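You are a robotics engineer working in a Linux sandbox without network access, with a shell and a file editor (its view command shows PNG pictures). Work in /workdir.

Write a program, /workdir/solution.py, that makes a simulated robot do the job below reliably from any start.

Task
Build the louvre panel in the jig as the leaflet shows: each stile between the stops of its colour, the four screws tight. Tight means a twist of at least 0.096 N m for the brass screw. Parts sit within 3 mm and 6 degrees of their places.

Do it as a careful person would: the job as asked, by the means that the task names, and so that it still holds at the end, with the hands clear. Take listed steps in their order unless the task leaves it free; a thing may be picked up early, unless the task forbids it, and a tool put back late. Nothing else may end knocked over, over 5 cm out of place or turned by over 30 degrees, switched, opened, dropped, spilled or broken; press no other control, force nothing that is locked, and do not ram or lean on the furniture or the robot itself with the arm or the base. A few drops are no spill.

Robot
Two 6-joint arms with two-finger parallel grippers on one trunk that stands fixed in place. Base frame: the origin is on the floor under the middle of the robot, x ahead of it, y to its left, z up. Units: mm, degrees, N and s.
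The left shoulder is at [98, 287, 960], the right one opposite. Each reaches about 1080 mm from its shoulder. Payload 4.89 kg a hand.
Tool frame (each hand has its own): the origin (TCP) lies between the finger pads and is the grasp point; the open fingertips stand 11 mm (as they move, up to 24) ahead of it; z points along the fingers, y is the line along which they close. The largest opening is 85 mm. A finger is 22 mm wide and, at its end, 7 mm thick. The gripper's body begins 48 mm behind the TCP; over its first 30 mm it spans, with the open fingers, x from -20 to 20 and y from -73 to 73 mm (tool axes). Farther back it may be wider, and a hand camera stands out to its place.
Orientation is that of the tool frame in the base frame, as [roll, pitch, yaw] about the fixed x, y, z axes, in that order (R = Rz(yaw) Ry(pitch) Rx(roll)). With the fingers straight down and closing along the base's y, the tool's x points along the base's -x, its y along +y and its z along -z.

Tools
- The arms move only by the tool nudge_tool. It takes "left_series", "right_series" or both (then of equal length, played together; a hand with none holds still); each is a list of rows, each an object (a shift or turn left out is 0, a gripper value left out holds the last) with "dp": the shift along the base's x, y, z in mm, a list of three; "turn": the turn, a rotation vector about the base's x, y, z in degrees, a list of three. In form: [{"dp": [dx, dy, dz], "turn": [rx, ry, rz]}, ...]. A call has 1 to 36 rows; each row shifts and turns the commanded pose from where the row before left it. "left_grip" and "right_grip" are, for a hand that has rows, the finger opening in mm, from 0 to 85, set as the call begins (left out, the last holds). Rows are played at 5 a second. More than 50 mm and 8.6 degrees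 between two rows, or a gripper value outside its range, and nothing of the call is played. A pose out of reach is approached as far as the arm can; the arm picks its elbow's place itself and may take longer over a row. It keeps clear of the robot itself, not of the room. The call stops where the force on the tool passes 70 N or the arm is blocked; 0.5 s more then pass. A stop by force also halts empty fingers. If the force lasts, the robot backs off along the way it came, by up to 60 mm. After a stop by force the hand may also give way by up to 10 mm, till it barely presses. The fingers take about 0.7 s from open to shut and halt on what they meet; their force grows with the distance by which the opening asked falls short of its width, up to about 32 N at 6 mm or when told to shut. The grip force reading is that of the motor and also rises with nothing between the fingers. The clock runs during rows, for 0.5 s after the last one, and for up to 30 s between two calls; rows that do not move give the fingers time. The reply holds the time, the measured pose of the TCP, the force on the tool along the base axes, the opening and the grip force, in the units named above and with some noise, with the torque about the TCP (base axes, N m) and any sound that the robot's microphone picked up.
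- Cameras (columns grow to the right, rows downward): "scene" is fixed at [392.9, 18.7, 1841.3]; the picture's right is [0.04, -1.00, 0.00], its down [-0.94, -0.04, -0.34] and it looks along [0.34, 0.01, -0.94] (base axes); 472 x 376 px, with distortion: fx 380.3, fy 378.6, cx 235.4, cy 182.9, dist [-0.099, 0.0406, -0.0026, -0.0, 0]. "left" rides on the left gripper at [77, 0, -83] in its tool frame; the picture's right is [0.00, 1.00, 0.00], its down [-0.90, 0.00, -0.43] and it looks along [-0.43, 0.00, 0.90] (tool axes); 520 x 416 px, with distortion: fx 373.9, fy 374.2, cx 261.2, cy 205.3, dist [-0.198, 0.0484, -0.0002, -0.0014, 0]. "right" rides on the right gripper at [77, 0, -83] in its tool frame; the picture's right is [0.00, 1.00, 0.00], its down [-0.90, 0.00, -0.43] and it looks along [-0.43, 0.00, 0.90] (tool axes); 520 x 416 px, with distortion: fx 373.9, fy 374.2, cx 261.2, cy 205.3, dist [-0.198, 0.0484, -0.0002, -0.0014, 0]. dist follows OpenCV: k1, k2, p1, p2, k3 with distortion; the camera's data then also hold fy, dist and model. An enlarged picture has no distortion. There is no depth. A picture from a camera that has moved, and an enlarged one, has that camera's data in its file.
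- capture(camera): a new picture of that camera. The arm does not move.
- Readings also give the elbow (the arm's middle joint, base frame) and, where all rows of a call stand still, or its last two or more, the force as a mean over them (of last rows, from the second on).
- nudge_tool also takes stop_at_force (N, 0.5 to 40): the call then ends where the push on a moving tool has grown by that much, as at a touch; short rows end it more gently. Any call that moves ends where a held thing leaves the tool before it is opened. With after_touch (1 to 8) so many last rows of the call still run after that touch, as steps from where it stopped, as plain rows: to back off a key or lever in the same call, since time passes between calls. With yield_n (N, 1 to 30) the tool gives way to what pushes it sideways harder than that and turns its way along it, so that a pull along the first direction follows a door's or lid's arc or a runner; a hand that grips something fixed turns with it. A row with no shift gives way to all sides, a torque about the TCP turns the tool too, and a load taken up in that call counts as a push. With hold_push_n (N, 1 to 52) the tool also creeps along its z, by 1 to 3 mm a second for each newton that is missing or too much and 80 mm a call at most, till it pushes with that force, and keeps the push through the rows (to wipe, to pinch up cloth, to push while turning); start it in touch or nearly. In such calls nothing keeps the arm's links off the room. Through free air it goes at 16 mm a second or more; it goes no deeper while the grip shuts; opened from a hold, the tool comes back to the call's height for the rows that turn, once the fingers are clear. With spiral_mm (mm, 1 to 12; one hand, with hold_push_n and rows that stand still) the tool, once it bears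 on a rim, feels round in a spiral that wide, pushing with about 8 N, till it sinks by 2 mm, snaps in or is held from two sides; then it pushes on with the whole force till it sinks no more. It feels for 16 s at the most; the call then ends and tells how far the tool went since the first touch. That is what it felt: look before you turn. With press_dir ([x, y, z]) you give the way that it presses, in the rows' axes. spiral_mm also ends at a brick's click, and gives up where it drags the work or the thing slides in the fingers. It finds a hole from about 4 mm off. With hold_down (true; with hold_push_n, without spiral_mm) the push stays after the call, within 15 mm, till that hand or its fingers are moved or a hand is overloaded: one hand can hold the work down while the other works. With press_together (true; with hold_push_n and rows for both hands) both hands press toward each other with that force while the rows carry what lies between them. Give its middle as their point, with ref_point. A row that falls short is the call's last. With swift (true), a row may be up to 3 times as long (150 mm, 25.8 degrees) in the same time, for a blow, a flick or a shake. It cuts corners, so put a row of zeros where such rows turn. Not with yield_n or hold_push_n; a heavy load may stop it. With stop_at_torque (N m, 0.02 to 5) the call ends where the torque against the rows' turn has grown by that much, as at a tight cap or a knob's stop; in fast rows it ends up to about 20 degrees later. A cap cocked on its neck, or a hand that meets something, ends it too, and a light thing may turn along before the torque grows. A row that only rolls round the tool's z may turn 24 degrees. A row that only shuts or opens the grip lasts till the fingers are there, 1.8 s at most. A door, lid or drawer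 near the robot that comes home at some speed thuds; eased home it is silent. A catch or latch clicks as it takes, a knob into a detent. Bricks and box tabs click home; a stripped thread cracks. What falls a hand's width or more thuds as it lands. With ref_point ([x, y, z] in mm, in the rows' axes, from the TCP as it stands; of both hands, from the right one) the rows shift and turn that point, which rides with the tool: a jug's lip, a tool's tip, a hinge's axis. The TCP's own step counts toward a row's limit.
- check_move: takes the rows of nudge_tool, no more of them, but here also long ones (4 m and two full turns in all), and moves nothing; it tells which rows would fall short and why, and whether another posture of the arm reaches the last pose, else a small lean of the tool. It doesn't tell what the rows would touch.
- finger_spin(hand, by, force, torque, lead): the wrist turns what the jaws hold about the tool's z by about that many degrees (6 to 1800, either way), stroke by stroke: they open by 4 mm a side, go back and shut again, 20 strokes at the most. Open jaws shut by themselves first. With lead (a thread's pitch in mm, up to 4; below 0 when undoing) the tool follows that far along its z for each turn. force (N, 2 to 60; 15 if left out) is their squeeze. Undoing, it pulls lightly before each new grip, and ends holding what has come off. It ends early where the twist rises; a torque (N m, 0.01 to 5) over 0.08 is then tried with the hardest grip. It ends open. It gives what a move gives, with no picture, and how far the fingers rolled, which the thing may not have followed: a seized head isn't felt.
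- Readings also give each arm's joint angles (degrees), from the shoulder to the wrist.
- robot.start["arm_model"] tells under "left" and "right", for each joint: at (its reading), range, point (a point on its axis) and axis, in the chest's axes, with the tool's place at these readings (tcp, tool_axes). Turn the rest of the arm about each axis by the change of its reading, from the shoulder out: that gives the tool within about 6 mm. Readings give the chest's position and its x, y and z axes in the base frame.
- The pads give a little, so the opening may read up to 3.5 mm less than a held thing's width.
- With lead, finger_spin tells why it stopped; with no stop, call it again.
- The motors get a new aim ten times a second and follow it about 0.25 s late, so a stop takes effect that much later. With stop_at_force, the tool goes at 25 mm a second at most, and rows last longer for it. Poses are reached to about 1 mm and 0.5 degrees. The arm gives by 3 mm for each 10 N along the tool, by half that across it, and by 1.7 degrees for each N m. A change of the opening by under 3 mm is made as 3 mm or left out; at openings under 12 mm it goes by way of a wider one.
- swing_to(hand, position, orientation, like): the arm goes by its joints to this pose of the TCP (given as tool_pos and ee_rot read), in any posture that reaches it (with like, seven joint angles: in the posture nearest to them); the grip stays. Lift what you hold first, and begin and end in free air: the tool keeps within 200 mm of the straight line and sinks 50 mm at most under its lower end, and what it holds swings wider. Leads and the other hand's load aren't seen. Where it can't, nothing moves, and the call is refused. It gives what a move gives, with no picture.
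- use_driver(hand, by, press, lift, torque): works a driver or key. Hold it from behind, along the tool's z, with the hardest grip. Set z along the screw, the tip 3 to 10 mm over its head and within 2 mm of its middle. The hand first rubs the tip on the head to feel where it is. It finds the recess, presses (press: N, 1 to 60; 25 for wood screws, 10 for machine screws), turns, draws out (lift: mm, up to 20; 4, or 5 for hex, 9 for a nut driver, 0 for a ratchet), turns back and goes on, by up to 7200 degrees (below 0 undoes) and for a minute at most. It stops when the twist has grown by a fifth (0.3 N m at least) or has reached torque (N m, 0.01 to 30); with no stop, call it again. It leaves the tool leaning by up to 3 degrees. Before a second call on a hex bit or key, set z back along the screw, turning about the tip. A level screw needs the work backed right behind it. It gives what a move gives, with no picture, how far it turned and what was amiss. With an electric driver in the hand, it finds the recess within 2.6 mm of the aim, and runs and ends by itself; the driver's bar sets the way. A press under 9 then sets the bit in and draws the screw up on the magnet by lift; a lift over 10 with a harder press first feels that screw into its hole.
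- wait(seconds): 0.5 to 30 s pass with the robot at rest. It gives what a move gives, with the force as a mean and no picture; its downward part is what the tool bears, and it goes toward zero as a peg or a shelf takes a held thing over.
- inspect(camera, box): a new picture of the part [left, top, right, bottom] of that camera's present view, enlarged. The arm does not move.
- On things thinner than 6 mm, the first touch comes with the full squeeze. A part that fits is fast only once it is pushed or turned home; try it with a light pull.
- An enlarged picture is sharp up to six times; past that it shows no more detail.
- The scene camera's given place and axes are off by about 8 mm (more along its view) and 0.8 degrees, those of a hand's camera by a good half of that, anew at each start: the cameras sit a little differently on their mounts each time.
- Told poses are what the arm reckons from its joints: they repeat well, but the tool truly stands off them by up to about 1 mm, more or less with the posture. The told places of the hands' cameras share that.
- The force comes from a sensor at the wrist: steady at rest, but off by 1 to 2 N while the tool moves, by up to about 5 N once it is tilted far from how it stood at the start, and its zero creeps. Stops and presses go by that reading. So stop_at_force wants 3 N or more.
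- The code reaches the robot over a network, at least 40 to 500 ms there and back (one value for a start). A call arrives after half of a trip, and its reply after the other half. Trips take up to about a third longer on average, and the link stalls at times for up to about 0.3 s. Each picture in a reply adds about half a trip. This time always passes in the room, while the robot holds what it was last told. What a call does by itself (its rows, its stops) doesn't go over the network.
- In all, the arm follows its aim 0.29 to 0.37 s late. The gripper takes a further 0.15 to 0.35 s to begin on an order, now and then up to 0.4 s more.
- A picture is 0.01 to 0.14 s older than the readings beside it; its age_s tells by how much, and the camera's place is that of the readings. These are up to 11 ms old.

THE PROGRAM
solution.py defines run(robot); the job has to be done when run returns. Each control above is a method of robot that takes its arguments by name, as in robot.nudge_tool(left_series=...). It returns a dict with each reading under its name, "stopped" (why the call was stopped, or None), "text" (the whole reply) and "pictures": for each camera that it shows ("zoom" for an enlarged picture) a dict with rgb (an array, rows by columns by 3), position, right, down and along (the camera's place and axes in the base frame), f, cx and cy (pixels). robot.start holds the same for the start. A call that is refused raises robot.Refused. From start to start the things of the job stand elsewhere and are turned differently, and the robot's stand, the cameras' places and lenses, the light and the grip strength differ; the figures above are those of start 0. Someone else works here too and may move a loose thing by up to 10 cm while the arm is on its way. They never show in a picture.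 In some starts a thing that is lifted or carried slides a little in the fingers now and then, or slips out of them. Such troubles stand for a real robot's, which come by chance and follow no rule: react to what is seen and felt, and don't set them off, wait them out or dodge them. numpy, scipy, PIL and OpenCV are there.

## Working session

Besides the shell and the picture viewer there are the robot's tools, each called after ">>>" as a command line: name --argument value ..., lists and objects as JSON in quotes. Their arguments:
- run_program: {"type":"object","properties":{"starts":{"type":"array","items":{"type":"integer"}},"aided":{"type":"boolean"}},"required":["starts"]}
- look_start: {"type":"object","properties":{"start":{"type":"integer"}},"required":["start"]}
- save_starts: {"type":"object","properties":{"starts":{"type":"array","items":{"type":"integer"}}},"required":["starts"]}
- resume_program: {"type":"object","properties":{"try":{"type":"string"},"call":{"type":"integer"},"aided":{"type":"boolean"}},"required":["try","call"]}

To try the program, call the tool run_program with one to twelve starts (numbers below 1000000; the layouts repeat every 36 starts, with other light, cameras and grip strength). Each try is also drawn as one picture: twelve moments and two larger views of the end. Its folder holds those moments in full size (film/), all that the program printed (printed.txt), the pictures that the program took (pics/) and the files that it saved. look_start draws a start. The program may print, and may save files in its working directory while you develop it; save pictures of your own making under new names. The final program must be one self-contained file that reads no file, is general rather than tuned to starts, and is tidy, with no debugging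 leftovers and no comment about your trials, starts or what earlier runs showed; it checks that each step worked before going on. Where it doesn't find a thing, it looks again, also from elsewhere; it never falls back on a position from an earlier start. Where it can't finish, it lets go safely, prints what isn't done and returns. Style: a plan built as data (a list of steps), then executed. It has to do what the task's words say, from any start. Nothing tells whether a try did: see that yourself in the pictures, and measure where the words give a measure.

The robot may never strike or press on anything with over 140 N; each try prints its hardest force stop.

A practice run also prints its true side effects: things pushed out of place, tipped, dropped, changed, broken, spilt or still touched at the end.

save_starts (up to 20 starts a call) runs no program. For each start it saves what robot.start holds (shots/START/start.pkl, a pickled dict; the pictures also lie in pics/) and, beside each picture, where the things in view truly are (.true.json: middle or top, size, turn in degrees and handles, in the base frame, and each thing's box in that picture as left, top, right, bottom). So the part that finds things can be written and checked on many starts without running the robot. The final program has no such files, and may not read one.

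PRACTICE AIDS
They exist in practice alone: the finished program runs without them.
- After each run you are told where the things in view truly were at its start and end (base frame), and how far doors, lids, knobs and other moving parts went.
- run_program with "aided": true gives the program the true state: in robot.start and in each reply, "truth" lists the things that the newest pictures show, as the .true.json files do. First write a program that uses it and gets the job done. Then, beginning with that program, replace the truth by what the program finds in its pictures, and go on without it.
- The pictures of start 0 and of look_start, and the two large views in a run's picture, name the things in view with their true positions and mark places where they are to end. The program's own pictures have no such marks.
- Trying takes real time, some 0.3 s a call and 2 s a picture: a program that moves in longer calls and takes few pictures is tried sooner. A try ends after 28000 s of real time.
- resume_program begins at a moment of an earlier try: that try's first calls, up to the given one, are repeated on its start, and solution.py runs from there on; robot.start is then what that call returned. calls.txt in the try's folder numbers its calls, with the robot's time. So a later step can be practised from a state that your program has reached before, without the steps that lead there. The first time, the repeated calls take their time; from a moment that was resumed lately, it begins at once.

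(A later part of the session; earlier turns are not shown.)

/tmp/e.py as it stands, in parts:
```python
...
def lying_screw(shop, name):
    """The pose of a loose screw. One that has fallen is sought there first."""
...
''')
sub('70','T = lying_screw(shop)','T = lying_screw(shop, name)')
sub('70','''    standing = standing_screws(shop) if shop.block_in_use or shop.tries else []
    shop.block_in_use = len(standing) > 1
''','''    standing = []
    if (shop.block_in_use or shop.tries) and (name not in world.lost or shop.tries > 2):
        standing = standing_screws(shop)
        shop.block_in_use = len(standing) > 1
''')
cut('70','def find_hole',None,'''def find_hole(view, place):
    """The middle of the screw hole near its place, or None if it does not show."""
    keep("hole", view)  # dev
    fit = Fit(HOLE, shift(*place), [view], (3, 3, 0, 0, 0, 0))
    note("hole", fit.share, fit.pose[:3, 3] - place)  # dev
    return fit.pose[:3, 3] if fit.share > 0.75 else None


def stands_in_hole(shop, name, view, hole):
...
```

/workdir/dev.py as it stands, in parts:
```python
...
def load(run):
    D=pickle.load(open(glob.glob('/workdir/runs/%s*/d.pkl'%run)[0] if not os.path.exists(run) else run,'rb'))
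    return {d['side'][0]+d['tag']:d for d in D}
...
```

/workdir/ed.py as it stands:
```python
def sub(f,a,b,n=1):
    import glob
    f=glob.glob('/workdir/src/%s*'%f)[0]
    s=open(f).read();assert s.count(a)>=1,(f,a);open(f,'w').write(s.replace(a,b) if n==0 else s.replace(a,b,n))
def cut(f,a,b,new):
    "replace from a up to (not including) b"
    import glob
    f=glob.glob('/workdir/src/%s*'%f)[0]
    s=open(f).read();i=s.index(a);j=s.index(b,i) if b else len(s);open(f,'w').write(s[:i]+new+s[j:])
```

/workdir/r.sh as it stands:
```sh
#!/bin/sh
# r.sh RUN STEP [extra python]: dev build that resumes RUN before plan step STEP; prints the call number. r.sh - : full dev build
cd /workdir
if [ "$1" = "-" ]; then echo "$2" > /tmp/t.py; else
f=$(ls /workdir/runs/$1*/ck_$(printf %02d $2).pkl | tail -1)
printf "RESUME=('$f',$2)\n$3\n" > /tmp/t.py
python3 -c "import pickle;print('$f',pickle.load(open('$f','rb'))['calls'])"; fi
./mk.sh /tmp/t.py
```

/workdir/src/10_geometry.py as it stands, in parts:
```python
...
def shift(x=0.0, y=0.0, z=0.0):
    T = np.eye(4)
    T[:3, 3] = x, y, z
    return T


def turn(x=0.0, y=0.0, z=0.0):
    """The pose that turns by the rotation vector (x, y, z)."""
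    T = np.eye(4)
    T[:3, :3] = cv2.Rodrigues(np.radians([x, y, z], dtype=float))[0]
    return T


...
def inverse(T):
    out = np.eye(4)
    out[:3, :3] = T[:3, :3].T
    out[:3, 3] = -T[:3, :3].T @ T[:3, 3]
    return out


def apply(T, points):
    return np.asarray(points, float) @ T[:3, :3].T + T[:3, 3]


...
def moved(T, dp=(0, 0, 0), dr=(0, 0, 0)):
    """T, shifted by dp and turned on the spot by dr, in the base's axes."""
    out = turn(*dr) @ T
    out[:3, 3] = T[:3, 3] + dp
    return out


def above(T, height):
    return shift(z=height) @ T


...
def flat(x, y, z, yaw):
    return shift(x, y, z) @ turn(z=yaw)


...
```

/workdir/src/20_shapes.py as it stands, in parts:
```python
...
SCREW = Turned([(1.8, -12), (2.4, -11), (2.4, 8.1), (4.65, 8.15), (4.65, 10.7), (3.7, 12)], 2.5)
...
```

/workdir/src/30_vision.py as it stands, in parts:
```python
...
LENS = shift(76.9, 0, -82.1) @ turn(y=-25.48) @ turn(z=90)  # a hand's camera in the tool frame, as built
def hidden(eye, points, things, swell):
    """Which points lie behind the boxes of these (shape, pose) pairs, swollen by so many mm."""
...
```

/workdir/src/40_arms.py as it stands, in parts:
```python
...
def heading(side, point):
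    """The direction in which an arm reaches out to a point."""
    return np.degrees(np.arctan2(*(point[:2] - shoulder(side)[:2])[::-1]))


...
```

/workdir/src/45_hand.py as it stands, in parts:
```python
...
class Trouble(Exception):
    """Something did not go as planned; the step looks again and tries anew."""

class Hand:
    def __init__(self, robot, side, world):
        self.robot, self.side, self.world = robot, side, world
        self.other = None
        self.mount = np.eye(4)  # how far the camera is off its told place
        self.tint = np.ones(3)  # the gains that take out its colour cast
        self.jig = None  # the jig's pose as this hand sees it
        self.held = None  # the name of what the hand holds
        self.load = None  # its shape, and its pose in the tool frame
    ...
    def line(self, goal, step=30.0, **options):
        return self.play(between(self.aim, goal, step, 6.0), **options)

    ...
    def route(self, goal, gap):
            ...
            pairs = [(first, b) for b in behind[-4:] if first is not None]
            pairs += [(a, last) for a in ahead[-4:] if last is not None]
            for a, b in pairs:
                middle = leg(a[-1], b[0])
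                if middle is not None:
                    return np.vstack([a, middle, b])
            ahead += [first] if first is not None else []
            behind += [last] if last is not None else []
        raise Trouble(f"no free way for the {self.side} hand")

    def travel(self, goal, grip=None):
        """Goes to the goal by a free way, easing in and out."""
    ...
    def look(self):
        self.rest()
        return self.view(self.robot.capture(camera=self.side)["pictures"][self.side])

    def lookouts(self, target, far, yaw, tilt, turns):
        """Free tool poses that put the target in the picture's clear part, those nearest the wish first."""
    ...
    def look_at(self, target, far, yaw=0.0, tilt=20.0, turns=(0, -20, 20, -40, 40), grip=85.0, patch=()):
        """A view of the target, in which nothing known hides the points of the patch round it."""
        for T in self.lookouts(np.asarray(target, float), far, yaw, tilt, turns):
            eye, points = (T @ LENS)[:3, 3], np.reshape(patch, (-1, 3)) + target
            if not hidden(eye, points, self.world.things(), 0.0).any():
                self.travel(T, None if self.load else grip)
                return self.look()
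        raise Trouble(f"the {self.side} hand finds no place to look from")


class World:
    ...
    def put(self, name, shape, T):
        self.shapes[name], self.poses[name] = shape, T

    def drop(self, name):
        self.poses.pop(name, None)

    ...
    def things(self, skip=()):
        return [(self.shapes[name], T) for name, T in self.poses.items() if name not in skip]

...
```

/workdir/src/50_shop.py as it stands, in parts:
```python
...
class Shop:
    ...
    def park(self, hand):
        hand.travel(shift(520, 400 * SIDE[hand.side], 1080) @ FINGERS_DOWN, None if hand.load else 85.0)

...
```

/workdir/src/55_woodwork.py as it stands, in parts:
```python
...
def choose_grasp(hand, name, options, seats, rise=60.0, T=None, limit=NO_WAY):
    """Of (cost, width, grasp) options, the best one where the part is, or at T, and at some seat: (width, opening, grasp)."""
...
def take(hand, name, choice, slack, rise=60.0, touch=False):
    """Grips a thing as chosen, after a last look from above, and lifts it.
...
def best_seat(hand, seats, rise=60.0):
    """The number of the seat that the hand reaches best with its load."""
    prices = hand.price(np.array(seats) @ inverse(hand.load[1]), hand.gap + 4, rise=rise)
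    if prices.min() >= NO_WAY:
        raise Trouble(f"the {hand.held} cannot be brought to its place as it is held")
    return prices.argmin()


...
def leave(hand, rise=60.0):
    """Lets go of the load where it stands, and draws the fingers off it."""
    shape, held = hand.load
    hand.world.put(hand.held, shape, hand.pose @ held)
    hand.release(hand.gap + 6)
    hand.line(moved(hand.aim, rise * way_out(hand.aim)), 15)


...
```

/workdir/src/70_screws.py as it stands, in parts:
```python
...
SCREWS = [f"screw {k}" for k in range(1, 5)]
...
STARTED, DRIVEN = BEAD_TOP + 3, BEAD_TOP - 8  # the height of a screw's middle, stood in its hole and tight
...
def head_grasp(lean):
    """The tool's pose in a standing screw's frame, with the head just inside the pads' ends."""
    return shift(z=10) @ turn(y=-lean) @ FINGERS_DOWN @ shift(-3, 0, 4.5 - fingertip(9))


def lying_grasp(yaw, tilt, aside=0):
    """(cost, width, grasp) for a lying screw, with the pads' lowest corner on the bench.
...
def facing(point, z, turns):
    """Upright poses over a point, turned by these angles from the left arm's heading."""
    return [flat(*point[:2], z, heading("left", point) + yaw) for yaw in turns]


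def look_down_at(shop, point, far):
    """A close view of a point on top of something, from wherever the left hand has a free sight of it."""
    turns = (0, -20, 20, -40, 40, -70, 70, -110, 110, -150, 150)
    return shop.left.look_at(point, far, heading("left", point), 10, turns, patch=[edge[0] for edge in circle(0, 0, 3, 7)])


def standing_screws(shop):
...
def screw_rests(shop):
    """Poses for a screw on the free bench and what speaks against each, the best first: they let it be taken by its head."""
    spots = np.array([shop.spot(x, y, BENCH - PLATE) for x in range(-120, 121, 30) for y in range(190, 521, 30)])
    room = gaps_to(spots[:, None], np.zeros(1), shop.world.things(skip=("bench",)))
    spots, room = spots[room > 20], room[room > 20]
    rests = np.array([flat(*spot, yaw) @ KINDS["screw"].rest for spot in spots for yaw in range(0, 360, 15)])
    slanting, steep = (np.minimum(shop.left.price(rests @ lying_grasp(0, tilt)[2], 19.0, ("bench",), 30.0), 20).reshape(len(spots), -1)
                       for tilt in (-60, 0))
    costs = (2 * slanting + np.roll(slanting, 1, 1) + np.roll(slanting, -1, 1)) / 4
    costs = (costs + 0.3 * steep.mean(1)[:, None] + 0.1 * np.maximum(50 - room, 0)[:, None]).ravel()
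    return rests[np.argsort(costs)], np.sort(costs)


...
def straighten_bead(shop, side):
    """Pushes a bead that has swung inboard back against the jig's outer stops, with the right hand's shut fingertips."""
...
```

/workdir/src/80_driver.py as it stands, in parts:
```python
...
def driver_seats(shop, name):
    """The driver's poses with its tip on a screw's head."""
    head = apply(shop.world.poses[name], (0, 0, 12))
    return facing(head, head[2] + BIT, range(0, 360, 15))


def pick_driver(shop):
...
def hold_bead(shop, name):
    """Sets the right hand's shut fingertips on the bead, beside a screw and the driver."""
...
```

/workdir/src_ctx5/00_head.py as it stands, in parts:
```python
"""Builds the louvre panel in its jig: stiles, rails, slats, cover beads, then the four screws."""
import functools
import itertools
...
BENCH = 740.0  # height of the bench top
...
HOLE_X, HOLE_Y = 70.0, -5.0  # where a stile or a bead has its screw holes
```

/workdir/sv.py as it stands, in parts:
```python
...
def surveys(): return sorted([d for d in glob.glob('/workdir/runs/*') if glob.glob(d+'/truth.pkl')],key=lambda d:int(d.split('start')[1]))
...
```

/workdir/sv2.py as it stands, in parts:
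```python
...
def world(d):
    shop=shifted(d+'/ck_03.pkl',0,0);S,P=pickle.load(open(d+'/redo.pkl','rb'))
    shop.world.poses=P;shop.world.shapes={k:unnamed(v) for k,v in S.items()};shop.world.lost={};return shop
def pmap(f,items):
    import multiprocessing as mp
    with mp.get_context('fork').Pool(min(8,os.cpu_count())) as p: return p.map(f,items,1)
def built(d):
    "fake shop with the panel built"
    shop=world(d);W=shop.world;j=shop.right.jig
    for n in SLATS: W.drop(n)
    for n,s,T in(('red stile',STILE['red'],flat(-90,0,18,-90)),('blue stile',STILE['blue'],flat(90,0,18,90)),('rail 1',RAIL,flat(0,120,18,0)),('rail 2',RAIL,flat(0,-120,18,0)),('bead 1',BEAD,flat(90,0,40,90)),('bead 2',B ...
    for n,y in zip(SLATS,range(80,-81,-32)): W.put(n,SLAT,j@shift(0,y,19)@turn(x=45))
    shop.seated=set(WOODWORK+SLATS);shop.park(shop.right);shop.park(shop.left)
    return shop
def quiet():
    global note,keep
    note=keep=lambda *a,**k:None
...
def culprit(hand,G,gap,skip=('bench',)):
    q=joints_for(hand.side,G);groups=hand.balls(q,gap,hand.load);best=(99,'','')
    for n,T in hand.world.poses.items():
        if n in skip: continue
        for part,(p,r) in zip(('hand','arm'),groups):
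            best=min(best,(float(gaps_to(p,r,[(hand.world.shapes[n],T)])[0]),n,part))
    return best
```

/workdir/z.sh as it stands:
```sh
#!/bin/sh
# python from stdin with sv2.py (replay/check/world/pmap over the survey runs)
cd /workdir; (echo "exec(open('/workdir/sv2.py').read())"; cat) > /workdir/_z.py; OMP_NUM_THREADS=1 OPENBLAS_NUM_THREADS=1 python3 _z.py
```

```bash
cd /workdir && python3 - <<'E'
from ed import *
sub('70','for x in range(-120, 121, 30) for y in range(190, 521, 30)])','for x in range(-120, 181, 20) for y in range(190, 581, 30)])')
E
cat > /tmp/c.py <<'E'
LY=pickle.load(open('/workdir/lying.pkl','rb'))
def f(d):
    quiet();shop=built(d);hand=shop.left;t=time.time();rests,costs=screw_rests(shop);t=time.time()-t
    T=rests[0];G=T@lying_grasp(0,-60)[2]
    return '%s %.1f %s %d r%.0f %s'%(d[-2:],costs[0],apply(inverse(hand.jig),T[:3,3])[:2].round().astype(int),np.degrees(np.arctan2(T[1,2],T[0,2])),*culprit(hand,G,19)[:2])
print(' | '.join(pmap(f,surveys())))
E
time ./z.sh < /tmp/c.py
```

```text
36 5.9 [ 60 370] -75 r6 screw block | 37 10.0 [140 429] -120 r7 screw block | 38 2.5 [ 79 371] -90 r19 comb | 39 1.4 [181 459] -105 r26 driver | 40 5.5 [-120  490] -105 r12 comb | 41 2.7 [ 81 430] -90 r19 comb | 42 0.7 [ 80 370] -90 r17 comb | 43 7.3 [ 62 399] -105 r7 screw block | 44 3.8 [-120  309] -120 r14 comb | 45 5.7 [-120  490] -120 r14 comb | 46 8.6 [179 339] -120 r3 screw block | 47 4.6 [-120  280] -120 r14 comb | 48 9.6 [161 459] -105 r3 screw block | 49 7.1 [ 60 340] -90 r7 screw block | 50 1.0 [ 59 340] -90 r13 jig | 51 3.9 [180 490] -105 r35 comb | 52 6.3 [ 62 400] -75 r5 screw block | 53 8.4 [139 461] -120 r6 tool block | 54 6.8 [182 459] -105 r4 screw block | 55 6.4 [120 459] -105 r10 screw block | 56 6.6 [ 58 401] -90 r11 comb | 57 17.4 [100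 460] -105 r4 screw block | 58 5.5 [-120  489] -105 r9 comb | 59 2.2 [ 80 400] -90 r12 screw block | 60 8.5 [-121  490] -120 r8 comb | 61 7.8 [ 81 339] -105 r8 screw block | 62 10.7 [179 428] -105 r13 screw block | 63 6.2 [ 58 460] -90 r14 comb | 64 8.2 [ 60 370] -90 r2 comb | 65 5.2 [ 60 370] -90 r11 comb | 66 5.6 [-120  460] -105 r8 comb | 67 4.2 [ 80 280] -135 r2 jig | 68 0.8 [180 460] -105 r31 comb | 69 12.5 [ 19 460] -120 r7 comb | 70 0.8 [179 490] -105 r8 screw block | 71 10.9 [180 370] -105 r6 screw block
real	0m12.622s
user	0m23.249s
sys	0m0.811s
```

```bash
cd /workdir
cat > /tmp/d.py <<'E'
def sim(d):
    quiet();shop=built(d);hand=L=shop.left;r=shop.right;W=shop.world;log=[]
    for h in(L,r): h.look=lambda:None;h.rest=lambda *a:None;h.force=np.zeros(3)
    W.refit=lambda *a:True
    def grip(o): hand.gap=G[0] if o==0 else o
    hand.grip=grip;G=[9]
    global note
    note=lambda *a:log.append('g%.0f'%a[2]) if a[0]=='grasp' else log.append('h%.0f'%a[1]) if a[0]=='hold' else None
    def attempt(tag,f):
        try: f()
        except Trouble as t: log.append('!!'+tag+':'+str(t))
    for k,(name,(side,end)) in enumerate(zip(SCREWS,itertools.product((1,-1),(-1,1)))):
        def f():
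            place=apply(hand.jig,(95*side,HOLE_X*end,44));W.put(name,SCREW,shift(*place[:2],STARTED));T=W.poses.pop(name)
            try:
                look_down_at(shop,place,160)
                if k in(0,2): straighten_bead(shop,side)
                seats=facing(place,STARTED,range(-45,46,15))
                if 'screw block' not in W.poses: return
                B=W.poses['screw block'];hand.look_at(apply(B,(0,0,15)),220,tilt=20)
                for x in(-75,-25,25,75):
                    W.put(name,SCREW,facing(apply(B,(x,0,0)),BENCH+16,[0])[0])
                    options = [(abs(lean - 15) / 8 + abs(yaw) / 30, 9.0, turn(z=yaw) @ head_grasp(lean)) for lean in (10, 16, 22, 28, 33, 37) for yaw in (0, -25, 25, -50, 50)]
                    c=choose_grasp(hand,name,options,seats,30.);g=log.pop()
                    if float(g[1:])>15: log.append('!%d/%d%s'%(k,x,g))
                take(hand,name,c,0,30.);seat=seats[best_seat(hand,[above(s,1) for s in seats],30.)];hand.travel(above(seat,21)@inverse(hand.load[1]));hand.line(above(hand.aim,-21));leave(hand,30.)
            finally: W.put(name,SCREW,T);hand.held=hand.load=None
        attempt(name,f)
    G[0]=42
    def g():
        if 'driver' not in W.poses: return
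        pick_driver(shop)
        for name in SCREWS:
            def f():
                shop.park(r)
                way=best_seat(L,[above(seat,2) for seat in driver_seats(shop,name)],20.)
                L.travel(above(driver_seats(shop,name)[way],16)@inverse(L.load[1]))
                [r.look_at(apply(W.poses[name], (0, 0, 22)), 200, yaw, 50, (0, -15, 15)) for yaw in (25, 95)]
                L.line(above(L.aim,-28))
                hold_bead(shop,name);r.line(above(r.aim,24));shop.park(r);L.line(above(L.aim,32))
            attempt(name,f)
        T=shop.driver_home;guess=flat(*T[:2,3],810,0);L.look_at(guess[:3, 3], 230, heading("left", guess[:3, 3]), 45);L.travel(above(T,85)@inverse(L.load[1]))
    attempt('driver',g)
    return d[-2:]+' '+' '.join(log)
print('\n'.join(pmap(sim,surveys())))
E
time ./z.sh < /tmp/d.py
```

```text
36 g1 h1 h2 h1 h2
37 g2 h2 h2 h1 h2
38 g1 h1 h1 h1 h2
39 g1 h1 h1 h1 h1
40 g0 h1 h2 h1 h2
41 g1 h2 h2 h1 h2
42 g1 h1 h1 h1 h2
43 g0 h2 h2 h1 h2
44 g2 h1 h1 h1 h2
45 g1 h1 h1 h1 h1
46 g1 h1 h2 h1 h2
47 g2 h1 h1 h1 h2
48 g1 h1 h1 h1 h1
49 g2 h1 h2 h1 h2
50 g0 h1 h2 h1 h2
51 g0 h1 h1 h1 h1
52 g1 h2 h2 h1 h2
53 g0 h1 h2 h1 h2
54 g1 h2 h2 h1 h2
55 g0 h1 h2 h1 h2
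56 !0/75g100 !!screw 1:there is no way to grip the screw 1 !1/75g100 !!screw 2:there is no way to grip the screw 2 g2 h1 h2 h1 h2
57 !0/75g100 !!screw 1:there is no way to grip the screw 1 g2 h1 h1 h1 h1
58 g2 h2 h1 h1 h1
59 g1 h1 h1 h1 h1
60 g2 h2 h1 h2 !!screw 4:no free way for the right hand
61 g2 h2 h2 h2 h2
62 g2 h2 h1 h1 h2
63 g0 h1 h2 h1 h2
64 g0 h1 h2 h1 h2
65 !0/75g100 !!screw 1:there is no way to grip the screw 1 g2 h1 h1 h1 h2
66 g1 h1 h1 h1 h1
67 g2 h1 h1 h1 h2
68 g1 h1 h2 h1 h2
69 g2 h1 h2 h1 h2
70 g0 h1 h1 h1 h2
71 g1 h1 h1 h1 h1
real	1m43.790s
user	3m21.265s
sys	0m0.702s
```

```bash
cd /workdir && python3 - <<'E'
from ed import *
cut('70','    standing = []\n','    T = lying_screw(shop, name)\n','''    if (shop.block_in_use or shop.tries) and (name not in world.lost or shop.tries > 2):
        standing = standing_screws(shop)
        shop.block_in_use = len(standing) > 0
        options = [(abs(lean - 15) / 8 + abs(yaw) / 30, 9.0, turn(z=yaw) @ head_grasp(lean))
                   for lean in (0, 10, 16, 22, 28, 33, 37) for yaw in (0, -25, 25, -50, 50, -75, 75)]
        for T in standing:
            world.put(name, SCREW, T)
            choice = choose_grasp(hand, name, options, seats, 30.0)
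            if choice is not None:
                return take(hand, name, choice, (2, 2, 0, 1, 1, 0), 30.0)
        world.drop(name)
''')
E
sed -i 's/for lean in (10, 16, 22, 28, 33, 37) for yaw in (0, -25, 25, -50, 50)/for lean in (0,10, 16, 22, 28, 33, 37) for yaw in (0, -25, 25, -50, 50,-75,75)/' /tmp/d.py
sed "s/pmap(sim,surveys())/pmap(sim,[by(n) for n in (56,57,60,65)])/; s/except Trouble as t: log.append('!!'+tag+':'+str(t))/except Trouble as t: log.append('!!'+tag+':'+str(t)+str([f.name for f in traceback.extract_tb(t.__traceback__)]))/" /tmp/d.py > /tmp/e.py; ./z.sh < /tmp/e.py
```

```text
56 !0/75g100 !!screw 1:there is no way to grip the screw 1['attempt', 'f', 'take'] g2 h1 h2 h1 h2
57 !0/75g100 !!screw 1:there is no way to grip the screw 1['attempt', 'f', 'take'] g2 h1 h1 h1 h1
60 g2 h2 h1 h2 !!screw 4:no free way for the right hand['attempt', 'f', 'look_at', 'travel', 'route']
65 g2 h1 h1 h1 h2
```

```bash
cd /workdir && python3 - <<'E'
from ed import *
sub('45','''class Hand:''','''class NoWay(Trouble):
    """A hand finds no free way to a pose, and so has not moved."""


class Hand:''')
sub('45','raise Trouble(f"no free way for','raise NoWay(f"no free way for')
cut('45','        for T in self.lookouts(np.asarray','        raise Trouble(f"the {self.side} hand finds no place','''        points, things = np.reshape(patch, (-1, 3)) + target, self.world.things()
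        poses = (T for T in self.lookouts(np.asarray(target, float), far, yaw, tilt, turns)
                 if not hidden((T @ LENS)[:3, 3], points, things, 0.0).any())
        for T in itertools.islice(poses, 0, 25, 5):
            with contextlib.suppress(NoWay):
                self.travel(T, None if self.load else grip)
                return self.look()
''')
sub('00','import functools','import contextlib\nimport functools')
E
sed -i 's/(56,57,60,65)/(60,61)/' /tmp/e.py; ./z.sh < /tmp/e.py; ./r.sh - "GO_ON=True;TRIES=5"
```

```text
60 g2 h2 h1 h2 h2
61 g2 h2 h2 h2 h2
```

>>> run_program --starts '[73,88,91,92,93,97,104,105,75,89]' --aided true

```text
start 73: the program ran to its end; ended at 1697 s after 931 calls; force stops 0; side effects: lv tools power is still touched; picture: runs/035_start73/film.png
truly, at the start (base frame, mm): red-tipped stile middle [853.0, -311.0, 758.0], turned 7.0 degrees; louvre rail middle [878.0, -628.0, 758.0], turned -3.0 degrees; cover bead middle [833.0, -442.0, 754.0], turned 0.0 degrees; blue-tipped stile middle [846.0, -381.0, 758.0], turned 1.0 degrees; louvre rail middle [751.0, -597.0, 758.0], turned -104.0 degrees; cover bead middle [833.0, -504.0, 754.0], turned 0.0 degrees; louvre slat middle [795.0, 281.0, 767.0], turned 0.0 degrees; louvre slat middle [792.0, 249.0, 767.0], turned 0.0 degrees; louvre slat middle [788.0, 217.0, 767.0], turned 0.0 degrees; louvre slat middle [784.0, 185.0, 767.0], turned 0.0 degrees; louvre slat middle [781.0, 153.0, 767.0], turned 0.0 degrees; louvre slat middle [777.0, 122.0, 767.0], turned 0.0 degrees; brass screw middle [925.0, 234.0, 743.0], turned 37.0 degrees; brass screw middle [1017.0, 208.0, 756.0], turned -76.0 degrees; brass screw middle [1029.0, 160.0, 756.0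], turned -76.0 degrees; cross screwdriver middle [744.0, 377.0, 841.0], turned 7.0 degrees
truly, at the end (base frame, mm): red-tipped stile middle [738.0, -100.0, 770.0], turned -90.0 degrees; louvre rail middle [828.0, -220.0, 770.0], turned -90.0 degrees; cover bead middle [738.0, -101.0, 792.0], turned -90.0 degrees; blue-tipped stile middle [918.0, -100.0, 770.0], turned -90.0 degrees; louvre rail middle [828.0, 20.0, 770.0], turned 90.0 degrees; cover bead middle [918.0, -100.0, 792.0], turned 90.0 degrees; louvre slat middle [828.0, -84.0, 771.0], turned -90.0 degrees; louvre slat middle [828.0, -148.0, 771.0], turned -90.0 degrees; louvre slat middle [828.0, -116.0, 771.0], turned -90.0 degrees; louvre slat middle [828.0, -20.0, 771.0], turned -90.0 degrees; louvre slat middle [828.0, -52.0, 771.0], turned -90.0 degrees; louvre slat middle [828.0, -180.0, 771.0], turned -90.0 degrees; brass screw middle [923.0, -170.0, 788.0], turned 140.0 degrees; electric cross screwdriver middle [732.0, -169.0, 981.0], turned 142.0 degrees; way bar (green end pushed in: it drives in; red: o middle [735.0, -165.0, 931.0], slid to 5.0 (shut -5.0, open 5.0); electric cross screwdriver shaft middle [733.0, -169.0, 878.0], turned to -6897.3 degrees (shut 0.0, open 360.0)
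truly, parts that move: electric cross screwdriver shaft turns from 0 (shut) to 360 (open) degrees: -1040.2 at the start, -6897.3 to -1040.2 on the way, -6897.3 at the end; way bar (green end pushed in: it drives in; red: o slides from -5 (shut) to 5 (open) mm: 5 at the start, 5 to 5 on the way, 5 at the end

start 88: the program ran to its end; ended at 1653 s after 862 calls; force stops 0; side effects: none; picture: runs/035_start88/film.png
truly, at the start (base frame, mm): red-tipped stile middle [771.0, -162.0, 758.0], turned 0.0 degrees; louvre rail middle [883.0, -454.0, 758.0], turned -91.0 degrees; cover bead middle [780.0, -289.0, 754.0], turned 3.0 degrees; blue-tipped stile middle [819.0, -228.0, 758.0], turned 0.0 degrees; louvre rail middle [804.0, -576.0, 758.0], turned 26.0 degrees; cover bead middle [783.0, -350.0, 754.0], turned 3.0 degrees; louvre slat middle [729.0, 425.0, 767.0], turned 110.0 degrees; louvre slat middle [730.0, 393.0, 767.0], turned 90.0 degrees; louvre slat middle [730.0, 361.0, 767.0], turned 110.0 degrees; louvre slat middle [731.0, 329.0, 767.0], turned 90.0 degrees; louvre slat middle [731.0, 297.0, 767.0], turned 110.0 degrees; louvre slat middle [732.0, 265.0, 767.0], turned 90.0 degrees; brass screw middle [935.0, 438.0, 756.0], turned -103.0 degrees; brass screw middle [923.0, 389.0, 756.0], turned -103.0 degrees; brass screw middle [912.0, 340.0, 756.0], turned -103.0 degrees; brass screw middle [868.0, 232.0, 743.0], turned 132.0 degrees
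truly, at the end (base frame, mm): red-tipped stile middle [688.0, 50.0, 770.0], turned -90.0 degrees; louvre rail middle [779.0, 170.0, 770.0], turned -90.0 degrees; cover bead middle [688.0, 50.0, 792.0], turned -90.0 degrees; blue-tipped stile middle [868.0, 50.0, 770.0], turned -90.0 degrees; louvre rail middle [778.0, -70.0, 770.0], turned -90.0 degrees; cover bead middle [868.0, 50.0, 792.0], turned 90.0 degrees; louvre slat middle [778.0, 98.0, 771.0], turned -90.0 degrees; louvre slat middle [778.0, 66.0, 771.0], turned -90.0 degrees; louvre slat middle [778.0, 34.0, 771.0], turned -90.0 degrees; louvre slat middle [778.0, 130.0, 771.0], turned -90.0 degrees; louvre slat middle [778.0, 2.0, 771.0], turned -90.0 degrees; louvre slat middle [778.0, -30.0, 771.0], turned -90.0 degrees; brass screw middle [873.0, -20.0, 788.0], turned 128.0 degrees; cross screwdriver middle [690.0, 541.0, 841.0], turned 26.0 degrees; electric cross screwdriver middle [767.0, 580.0, 899.0], turned 62.0 degrees; way bar (green end pushed in: it drives in; red: o middle [770.0, 577.0, 848.0], slid to 5.0 (shut -5.0, open 5.0)
truly, parts that move: way bar (green end pushed in: it drives in; red: o slides from -5 (shut) to 5 (open) mm: 5 at the start, 5 to 5 on the way, 5 at the end; electric cross screwdriver shaft turns from 0 (shut) to 360 (open) degrees: -9007.9 at the start, -12892.4 to -9007.9 on the way, -12892.4 at the end

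start 91: the program ran to its end; ended at 2014 s after 939 calls; force stops 0; side effects: none; picture: runs/035_start91/film.png
truly, at the start (base frame, mm): red-tipped stile middle [852.0, -211.0, 758.0], turned -4.0 degrees; louvre rail middle [824.0, -491.0, 758.0], turned -90.0 degrees; cover bead middle [837.0, -352.0, 754.0], turned 3.0 degrees; blue-tipped stile middle [836.0, -287.0, 758.0], turned 1.0 degrees; louvre rail middle [843.0, -590.0, 758.0], turned -93.0 degrees; cover bead middle [840.0, -414.0, 754.0], turned 3.0 degrees; louvre slat middle [795.0, 400.0, 767.0], turned 0.0 degrees; louvre slat middle [790.0, 369.0, 767.0], turned 0.0 degrees; louvre slat middle [786.0, 337.0, 767.0], turned 0.0 degrees; louvre slat middle [781.0, 305.0, 767.0], turned 0.0 degrees; louvre slat middle [777.0, 273.0, 767.0], turned 0.0 degrees; louvre slat middle [772.0, 242.0, 767.0], turned 0.0 degrees; brass screw middle [1044.0, 402.0, 743.0], turned 163.0 degrees; brass screw middle [946.0, 241.0, 756.0], turned -60.0 degrees; brass screw middle [996.0, 154.0, 756.0], turned -60.0 degrees; cross screwdriver middle [742.0, 507.0, 841.0], turned 10.0 degrees
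truly, at the end (base frame, mm): red-tipped stile middle [738.0, 0.0, 770.0], turned -90.0 degrees; louvre rail middle [828.0, 120.0, 770.0], turned 90.0 degrees; cover bead middle [739.0, 1.0, 792.0], turned -91.0 degrees; blue-tipped stile middle [918.0, 0.0, 770.0], turned -90.0 degrees; louvre rail middle [828.0, -120.0, 770.0], turned 90.0 degrees; cover bead middle [917.0, 0.0, 792.0], turned 90.0 degrees; louvre slat middle [828.0, -80.0, 771.0], turned -90.0 degrees; louvre slat middle [828.0, 48.0, 771.0], turned -90.0 degrees; louvre slat middle [828.0, -48.0, 771.0], turned -90.0 degrees; louvre slat middle [828.0, 16.0, 771.0], turned -90.0 degrees; louvre slat middle [828.0, 80.0, 771.0], turned -90.0 degrees; louvre slat middle [828.0, -16.0, 771.0], turned -90.0 degrees; brass screw middle [733.0, -70.0, 788.0], turned 137.0 degrees; cross screwdriver middle [742.0, 507.0, 841.0], turned 10.0 degrees; electric cross screwdriver middle [825.0, 523.0, 899.0], turned 10.0 degrees; way bar (green end pushed in: it drives in; red: o middle [826.0, 518.0, 848.0], slid to 5.0 (shut -5.0, open 5.0)
truly, parts that move: way bar (green end pushed in: it drives in; red: o slides from -5 (shut) to 5 (open) mm: 5 at the start, 5 to 5 on the way, 5 at the end; electric cross screwdriver shaft turns from 0 (shut) to 360 (open) degrees: -1950.5 at the start, -7770.2 to -1950.5 on the way, -7770.2 at the end

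start 92: the program ran to its end; ended at 2189 s after 1070 calls; force stops 0; side effects: none; picture: runs/035_start92/film.png
truly, at the start (base frame, mm): red-tipped stile middle [828.0, -305.0, 758.0], turned 4.0 degrees; louvre rail middle [782.0, -583.0, 758.0], turned -94.0 degrees; cover bead middle [833.0, -444.0, 754.0], turned 3.0 degrees; blue-tipped stile middle [840.0, -376.0, 758.0], turned -2.0 degrees; louvre rail middle [857.0, -705.0, 758.0], turned 175.0 degrees; cover bead middle [836.0, -506.0, 754.0], turned 3.0 degrees; louvre slat middle [765.0, 262.0, 767.0], turned 90.0 degrees; louvre slat middle [765.0, 230.0, 767.0], turned 90.0 degrees; louvre slat middle [764.0, 198.0, 767.0], turned 90.0 degrees; louvre slat middle [764.0, 166.0, 767.0], turned 90.0 degrees; louvre slat middle [763.0, 134.0, 767.0], turned 90.0 degrees; louvre slat middle [763.0, 102.0, 767.0], turned 90.0 degrees; brass screw middle [1034.0, 274.0, 743.0], turned 93.0 degrees; brass screw middle [962.0, 225.0, 756.0], turned -102.0 degrees; brass screw middle [951.0, 176.0, 756.0], turned -102.0 degrees; cross screwdriver middle [772.0, 382.0, 841.0], turned 26.0 degrees
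truly, at the end (base frame, mm): red-tipped stile middle [738.0, -100.0, 770.0], turned -90.0 degrees; louvre rail middle [828.0, -220.0, 770.0], turned 90.0 degrees; cover bead middle [918.0, -101.0, 792.0], turned 90.0 degrees; blue-tipped stile middle [918.0, -101.0, 770.0], turned -90.0 degrees; louvre rail middle [828.0, 20.0, 770.0], turned 90.0 degrees; cover bead middle [739.0, -99.0, 792.0], turned -90.0 degrees; louvre slat middle [828.0, -180.0, 771.0], turned -90.0 degrees; louvre slat middle [828.0, -116.0, 771.0], turned -90.0 degrees; louvre slat middle [828.0, -20.0, 771.0], turned -90.0 degrees; louvre slat middle [828.0, -84.0, 771.0], turned -90.0 degrees; louvre slat middle [828.0, -148.0, 771.0], turned -90.0 degrees; louvre slat middle [828.0, -52.0, 771.0], turned -90.0 degrees; brass screw middle [733.0, -30.0, 788.0], turned 95.0 degrees; brass screw middle [733.0, -170.0, 788.0], turned 113.0 degrees; brass screw middle [923.0, -31.0, 788.0], turned -166.0 degrees; cross screwdriver middle [771.0, 386.0, 841.0], turned 2.0 degrees
truly, parts that move: way bar (green end pushed in: it drives in; red: o slides from -5 (shut) to 5 (open) mm: 5 at the start, 5 to 5 on the way, 5 at the end; electric cross screwdriver shaft turns from 0 (shut) to 360 (open) degrees: -9955.4 at the start, -14227.9 to -9955.4 on the way, -14227.9 at the end

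start 93: the program ran to its end; ended at 1830 s after 953 calls; force stops 0; side effects: none; picture: runs/035_start93/film.png
truly, at the start (base frame, mm): red-tipped stile middle [825.0, -330.0, 758.0], turned 0.0 degrees; louvre rail middle [803.0, -562.0, 758.0], turned -87.0 degrees; cover bead middle [914.0, -426.0, 753.0], turned 0.0 degrees; blue-tipped stile middle [833.0, -377.0, 758.0], turned 0.0 degrees; louvre rail middle [764.0, -658.0, 758.0], turned -90.0 degrees; cover bead middle [833.0, -504.0, 754.0], turned 0.0 degrees; louvre slat middle [788.0, 274.0, 767.0], turned -37.0 degrees; louvre slat middle [784.0, 242.0, 767.0], turned -37.0 degrees; louvre slat middle [780.0, 210.0, 767.0], turned -37.0 degrees; louvre slat middle [775.0, 178.0, 767.0], turned -37.0 degrees; louvre slat middle [771.0, 147.0, 767.0], turned -37.0 degrees; louvre slat middle [767.0, 115.0, 767.0], turned -37.0 degrees; brass screw middle [976.0, 384.0, 743.0], turned 153.0 degrees; brass screw middle [929.0, 226.0, 756.0], turned -86.0 degrees; brass screw middle [932.0, 176.0, 756.0], turned -86.0 degrees; brass screw middle [935.0, 126.0, 756.0], turned -86.0 degrees
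truly, at the end (base frame, mm): red-tipped stile middle [738.0, -100.0, 770.0], turned -90.0 degrees; louvre rail middle [828.0, 20.0, 770.0], turned -90.0 degrees; cover bead middle [918.0, -100.0, 792.0], turned 90.0 degrees; blue-tipped stile middle [918.0, -100.0, 770.0], turned -90.0 degrees; louvre rail middle [828.0, -220.0, 770.0], turned -90.0 degrees; cover bead middle [738.0, -100.0, 792.0], turned -90.0 degrees; louvre slat middle [828.0, -116.0, 771.0], turned -90.0 degrees; louvre slat middle [828.0, -52.0, 771.0], turned -90.0 degrees; louvre slat middle [828.0, -148.0, 771.0], turned -90.0 degrees; louvre slat middle [828.0, -20.0, 771.0], turned -90.0 degrees; louvre slat middle [828.0, -84.0, 771.0], turned -90.0 degrees; louvre slat middle [828.0, -180.0, 771.0], turned -90.0 degrees; brass screw middle [733.0, -30.0, 788.0], turned 99.0 degrees; brass screw middle [733.0, -170.0, 788.0], turned 105.0 degrees; brass screw middle [923.0, -170.0, 788.0], turned 134.0 degrees; cross screwdriver middle [750.0, 387.0, 841.0], turned 12.0 degrees
truly, parts that move: electric cross screwdriver shaft turns from 0 (shut) to 360 (open) degrees: -153.6 at the start, -7885.1 to -153.6 on the way, -7885 at the end; way bar (green end pushed in: it drives in; red: o slides from -5 (shut) to 5 (open) mm: 5 at the start, 5 to 5 on the way, 5 at the end

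start 97: the program ran to its end; ended at 1503 s after 855 calls; force stops 0; side effects: none; picture: runs/035_start97/film.png
truly, at the start (base frame, mm): red-tipped stile middle [841.0, -165.0, 758.0], turned -4.0 degrees; louvre rail middle [829.0, -441.0, 758.0], turned -90.0 degrees; cover bead middle [833.0, -296.0, 754.0], turned 4.0 degrees; blue-tipped stile middle [832.0, -221.0, 758.0], turned 1.0 degrees; louvre rail middle [780.0, -572.0, 758.0], turned 152.0 degrees; cover bead middle [837.0, -358.0, 754.0], turned 4.0 degrees; louvre slat middle [794.0, 435.0, 767.0], turned -90.0 degrees; louvre slat middle [788.0, 403.0, 767.0], turned -90.0 degrees; louvre slat middle [781.0, 372.0, 767.0], turned -90.0 degrees; louvre slat middle [774.0, 341.0, 767.0], turned -90.0 degrees; louvre slat middle [767.0, 310.0, 767.0], turned -90.0 degrees; louvre slat middle [761.0, 278.0, 767.0], turned -90.0 degrees; brass screw middle [962.0, 402.0, 756.0], turned -93.0 degrees; brass screw middle [960.0, 352.0, 756.0], turned -93.0 degrees; brass screw middle [957.0, 303.0, 756.0], turned -93.0 degrees; cross screwdriver middle [750.0, 586.0, 841.0], turned -18.0 degrees
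truly, at the end (base frame, mm): red-tipped stile middle [738.0, 50.0, 770.0], turned -90.0 degrees; louvre rail middle [828.0, 170.0, 770.0], turned 90.0 degrees; cover bead middle [917.0, 51.0, 792.0], turned 90.0 degrees; blue-tipped stile middle [918.0, 50.0, 770.0], turned -90.0 degrees; louvre rail middle [828.0, -70.0, 770.0], turned 90.0 degrees; cover bead middle [738.0, 50.0, 792.0], turned -90.0 degrees; louvre slat middle [828.0, 66.0, 771.0], turned -90.0 degrees; louvre slat middle [828.0, 98.0, 771.0], turned -90.0 degrees; louvre slat middle [828.0, 34.0, 771.0], turned -90.0 degrees; louvre slat middle [828.0, 130.0, 771.0], turned -90.0 degrees; louvre slat middle [828.0, 2.0, 771.0], turned -90.0 degrees; louvre slat middle [828.0, -30.0, 771.0], turned -90.0 degrees; brass screw middle [733.0, -20.0, 788.0], turned 110.0 degrees; cross screwdriver middle [749.0, 585.0, 841.0], turned -18.0 degrees; electric cross screwdriver middle [832.0, 562.0, 899.0], turned 39.0 degrees; way bar (green end pushed in: it drives in; red: o middle [834.0, 558.0, 848.0], slid to 5.0 (shut -5.0, open 5.0)
truly, parts that move: way bar (green end pushed in: it drives in; red: o slides from -5 (shut) to 5 (open) mm: 5 at the start, 5 to 5 on the way, 5 at the end; electric cross screwdriver shaft turns from 0 (shut) to 360 (open) degrees: -9089.3 at the start, -13004 to -9089.3 on the way, -13004 at the end

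start 104: the program ran to its end; ended at 2084 s after 1055 calls; force stops 0; side effects: lv tools power is still touched; picture: runs/035_start104/film.png
truly, at the start (base frame, mm): red-tipped stile middle [806.0, -167.0, 758.0], turned -2.0 degrees; louvre rail middle [833.0, -435.0, 758.0], turned -90.0 degrees; cover bead middle [839.0, -30.0, 756.0], turned -2.0 degrees; blue-tipped stile middle [774.0, -226.0, 758.0], turned 2.0 degrees; louvre rail middle [715.0, -570.0, 758.0], turned 173.0 degrees; cover bead middle [834.0, -362.0, 754.0], turned -3.0 degrees; louvre slat middle [707.0, 443.0, 767.0], turned 0.0 degrees; louvre slat middle [712.0, 412.0, 767.0], turned 0.0 degrees; louvre slat middle [717.0, 380.0, 767.0], turned 0.0 degrees; louvre slat middle [722.0, 349.0, 767.0], turned 0.0 degrees; louvre slat middle [727.0, 317.0, 767.0], turned 0.0 degrees; louvre slat middle [732.0, 285.0, 767.0], turned 0.0 degrees; brass screw middle [1062.0, 370.0, 743.0], turned -13.0 degrees; brass screw middle [1017.0, 296.0, 756.0], turned -129.0 degrees; brass screw middle [986.0, 258.0, 756.0], turned -129.0 degrees; brass screw middle [875.0, 264.0, 743.0], turned 124.0 degrees
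truly, at the end (base frame, mm): red-tipped stile middle [688.0, 49.0, 770.0], turned -90.0 degrees; louvre rail middle [778.0, -71.0, 770.0], turned -90.0 degrees; cover bead middle [868.0, 49.0, 792.0], turned 90.0 degrees; blue-tipped stile middle [868.0, 50.0, 770.0], turned -90.0 degrees; louvre rail middle [778.0, 169.0, 770.0], turned -90.0 degrees; cover bead middle [688.0, 49.0, 792.0], turned -90.0 degrees; louvre slat middle [778.0, 98.0, 771.0], turned -90.0 degrees; louvre slat middle [778.0, 66.0, 771.0], turned -90.0 degrees; louvre slat middle [778.0, 34.0, 771.0], turned -90.0 degrees; louvre slat middle [778.0, 130.0, 771.0], turned -90.0 degrees; louvre slat middle [778.0, 2.0, 771.0], turned -90.0 degrees; louvre slat middle [778.0, -30.0, 771.0], turned -90.0 degrees; brass screw middle [873.0, -20.0, 788.0], turned 138.0 degrees; electric cross screwdriver middle [683.0, -20.0, 982.0], turned 147.0 degrees; way bar (green end pushed in: it drives in; red: o middle [686.0, -16.0, 931.0], slid to 5.0 (shut -5.0, open 5.0); electric cross screwdriver shaft middle [683.0, -21.0, 878.0], turned to -12387.2 degrees (shut 0.0, open 360.0)
truly, parts that move: way bar (green end pushed in: it drives in; red: o slides from -5 (shut) to 5 (open) mm: 5 at the start, 5 to 5 on the way, 5 at the end; electric cross screwdriver shaft turns from 0 (shut) to 360 (open) degrees: -6595.7 at the start, -12387.2 to -6595.7 on the way, -12387.2 at the end

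start 105: the program ran to its end; ended at 2184 s after 1087 calls; force stops 0; side effects: lv tools power is still touched; picture: runs/035_start105/film.png
truly, at the start (base frame, mm): red-tipped stile middle [919.0, -312.0, 758.0], turned -1.0 degrees; louvre rail middle [803.0, -575.0, 758.0], turned -90.0 degrees; cover bead middle [845.0, -452.0, 754.0], turned -2.0 degrees; blue-tipped stile middle [820.0, -371.0, 758.0], turned -4.0 degrees; louvre rail middle [765.0, -659.0, 758.0], turned 113.0 degrees; cover bead middle [843.0, -514.0, 754.0], turned -2.0 degrees; louvre slat middle [760.0, 270.0, 767.0], turned 27.0 degrees; louvre slat middle [762.0, 238.0, 767.0], turned 27.0 degrees; louvre slat middle [763.0, 206.0, 767.0], turned 27.0 degrees; louvre slat middle [764.0, 174.0, 767.0], turned 27.0 degrees; louvre slat middle [765.0, 142.0, 767.0], turned 27.0 degrees; louvre slat middle [766.0, 110.0, 767.0], turned 27.0 degrees; brass screw middle [1020.0, 277.0, 743.0], turned -179.0 degrees; brass screw middle [904.0, 239.0, 756.0], turned -90.0 degrees; brass screw middle [903.0, 189.0, 756.0], turned -90.0 degrees; brass screw middle [926.0, 95.0, 743.0], turned 102.0 degrees
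truly, at the end (base frame, mm): red-tipped stile middle [738.0, -100.0, 770.0], turned -90.0 degrees; louvre rail middle [828.0, 20.0, 770.0], turned -90.0 degrees; cover bead middle [918.0, -100.0, 792.0], turned 90.0 degrees; blue-tipped stile middle [918.0, -100.0, 770.0], turned -90.0 degrees; louvre rail middle [827.0, -220.0, 770.0], turned 90.0 degrees; cover bead middle [738.0, -100.0, 792.0], turned -90.0 degrees; louvre slat middle [828.0, -84.0, 771.0], turned -90.0 degrees; louvre slat middle [827.0, -180.0, 771.0], turned -90.0 degrees; louvre slat middle [828.0, -20.0, 771.0], turned -90.0 degrees; louvre slat middle [827.0, -52.0, 771.0], turned -90.0 degrees; louvre slat middle [828.0, -148.0, 771.0], turned -90.0 degrees; louvre slat middle [827.0, -116.0, 771.0], turned -90.0 degrees; electric cross screwdriver middle [923.0, -170.0, 981.0], turned -32.0 degrees; way bar (green end pushed in: it drives in; red: o middle [920.0, -174.0, 931.0], slid to 5.0 (shut -5.0, open 5.0); electric cross screwdriver shaft middle [923.0, -170.0, 878.0], turned to -1976.2 degrees (shut 0.0, open 360.0); leaflet middle [1112.0, -29.0, 873.0], turned -79.0 degrees
truly, parts that move: way bar (green end pushed in: it drives in; red: o slides from -5 (shut) to 5 (open) mm: 5 at the start, 5 to 5 on the way, 5 at the end; electric cross screwdriver shaft turns from 0 (shut) to 360 (open) degrees: -0 at the start, -1976.3 to -0 on the way, -1976.2 at the end

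start 75: the program ran to its end; ended at 1784 s after 915 calls; force stops 0; side effects: lv tools power is still touched; picture: runs/035_start75/film.png
truly, at the start (base frame, mm): red-tipped stile middle [783.0, -215.0, 758.0], turned 0.0 degrees; louvre rail middle [753.0, -475.0, 758.0], turned -90.0 degrees; cover bead middle [783.0, -342.0, 754.0], turned 0.0 degrees; blue-tipped stile middle [783.0, -277.0, 758.0], turned 0.0 degrees; louvre rail middle [786.0, -620.0, 758.0], turned -143.0 degrees; cover bead middle [757.0, -392.0, 754.0], turned -178.0 degrees; louvre slat middle [738.0, 380.0, 767.0], turned 0.0 degrees; louvre slat middle [738.0, 348.0, 767.0], turned 0.0 degrees; louvre slat middle [738.0, 316.0, 767.0], turned 0.0 degrees; louvre slat middle [738.0, 284.0, 767.0], turned 0.0 degrees; louvre slat middle [738.0, 252.0, 767.0], turned 0.0 degrees; louvre slat middle [738.0, 220.0, 767.0], turned 0.0 degrees; brass screw middle [867.0, 453.0, 743.0], turned -177.0 degrees; brass screw middle [873.0, 325.0, 756.0], turned -90.0 degrees; brass screw middle [873.0, 275.0, 756.0], turned -90.0 degrees; brass screw middle [873.0, 225.0, 756.0], turned -90.0 degrees
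truly, at the end (base frame, mm): red-tipped stile middle [688.0, 0.0, 770.0], turned -90.0 degrees; louvre rail middle [779.0, 120.0, 770.0], turned -90.0 degrees; cover bead middle [868.0, 0.0, 792.0], turned 90.0 degrees; blue-tipped stile middle [868.0, 0.0, 770.0], turned -90.0 degrees; louvre rail middle [778.0, -119.0, 770.0], turned 90.0 degrees; cover bead middle [688.0, 0.0, 792.0], turned -90.0 degrees; louvre slat middle [778.0, 49.0, 771.0], turned -90.0 degrees; louvre slat middle [778.0, -15.0, 771.0], turned -90.0 degrees; louvre slat middle [778.0, 17.0, 771.0], turned -90.0 degrees; louvre slat middle [778.0, 81.0, 771.0], turned -90.0 degrees; louvre slat middle [778.0, -79.0, 771.0], turned -90.0 degrees; louvre slat middle [778.0, -47.0, 771.0], turned -90.0 degrees; brass screw middle [683.0, -70.0, 788.0], turned 95.0 degrees; brass screw middle [873.0, -70.0, 788.0], turned 141.0 degrees; electric cross screwdriver middle [682.0, -69.0, 981.0], turned -35.0 degrees; way bar (green end pushed in: it drives in; red: o middle [680.0, -73.0, 931.0], slid to 5.0 (shut -5.0, open 5.0)
truly, parts that move: electric cross screwdriver shaft turns from 0 (shut) to 360 (open) degrees: -0 at the start, -3802.8 to -0 on the way, -3802.8 at the end; way bar (green end pushed in: it drives in; red: o slides from -5 (shut) to 5 (open) mm: 5 at the start, 5 to 5 on the way, 5 at the end

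start 89: the program ran to its end; ended at 1887 s after 1135 calls; force stops 0; side effects: lv tools power is still touched; picture: runs/035_start89/film.png
truly, at the start (base frame, mm): red-tipped stile middle [774.0, -264.0, 758.0], turned -7.0 degrees; louvre rail middle [798.0, -526.0, 758.0], turned -96.0 degrees; cover bead middle [845.0, -396.0, 754.0], turned 176.0 degrees; blue-tipped stile middle [783.0, -327.0, 758.0], turned 0.0 degrees; louvre rail middle [784.0, -597.0, 758.0], turned -102.0 degrees; cover bead middle [814.0, -448.0, 754.0], turned -5.0 degrees; louvre slat middle [739.0, 320.0, 767.0], turned 124.0 degrees; louvre slat middle [740.0, 288.0, 767.0], turned 124.0 degrees; louvre slat middle [741.0, 256.0, 767.0], turned 0.0 degrees; louvre slat middle [742.0, 224.0, 767.0], turned 124.0 degrees; louvre slat middle [743.0, 192.0, 767.0], turned 0.0 degrees; louvre slat middle [744.0, 160.0, 767.0], turned 124.0 degrees; brass screw middle [926.0, 392.0, 743.0], turned -40.0 degrees; brass screw middle [921.0, 246.0, 756.0], turned -84.0 degrees; brass screw middle [926.0, 197.0, 756.0], turned -84.0 degrees; brass screw middle [950.0, 19.0, 743.0], turned -33.0 degrees
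truly, at the end (base frame, mm): red-tipped stile middle [688.0, -50.0, 770.0], turned -90.0 degrees; louvre rail middle [777.0, -170.0, 770.0], turned 90.0 degrees; cover bead middle [688.0, -50.0, 792.0], turned -90.0 degrees; blue-tipped stile middle [868.0, -51.0, 770.0], turned -90.0 degrees; louvre rail middle [778.0, 70.0, 770.0], turned 90.0 degrees; cover bead middle [868.0, -50.0, 792.0], turned 90.0 degrees; louvre slat middle [777.0, -98.0, 771.0], turned -90.0 degrees; louvre slat middle [778.0, -34.0, 771.0], turned -90.0 degrees; louvre slat middle [778.0, 30.0, 771.0], turned -90.0 degrees; louvre slat middle [778.0, -2.0, 771.0], turned -90.0 degrees; louvre slat middle [777.0, -130.0, 771.0], turned -90.0 degrees; louvre slat middle [778.0, -66.0, 771.0], turned -90.0 degrees; brass screw middle [683.0, -120.0, 788.0], turned 102.0 degrees; brass screw middle [873.0, 19.0, 788.0], turned 121.0 degrees; brass screw middle [873.0, -121.0, 788.0], turned 163.0 degrees; brass screw middle [840.0, 23.0, 755.0], turned -98.0 degrees
truly, parts that move: way bar (green end pushed in: it drives in; red: o slides from -5 (shut) to 5 (open) mm: 5 at the start, 5 to 5 on the way, 5 at the end; electric cross screwdriver shaft turns from 0 (shut) to 360 (open) degrees: -14956.2 at the start, -16872.8 to -14956.2 on the way, -16872.8 at the end
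```

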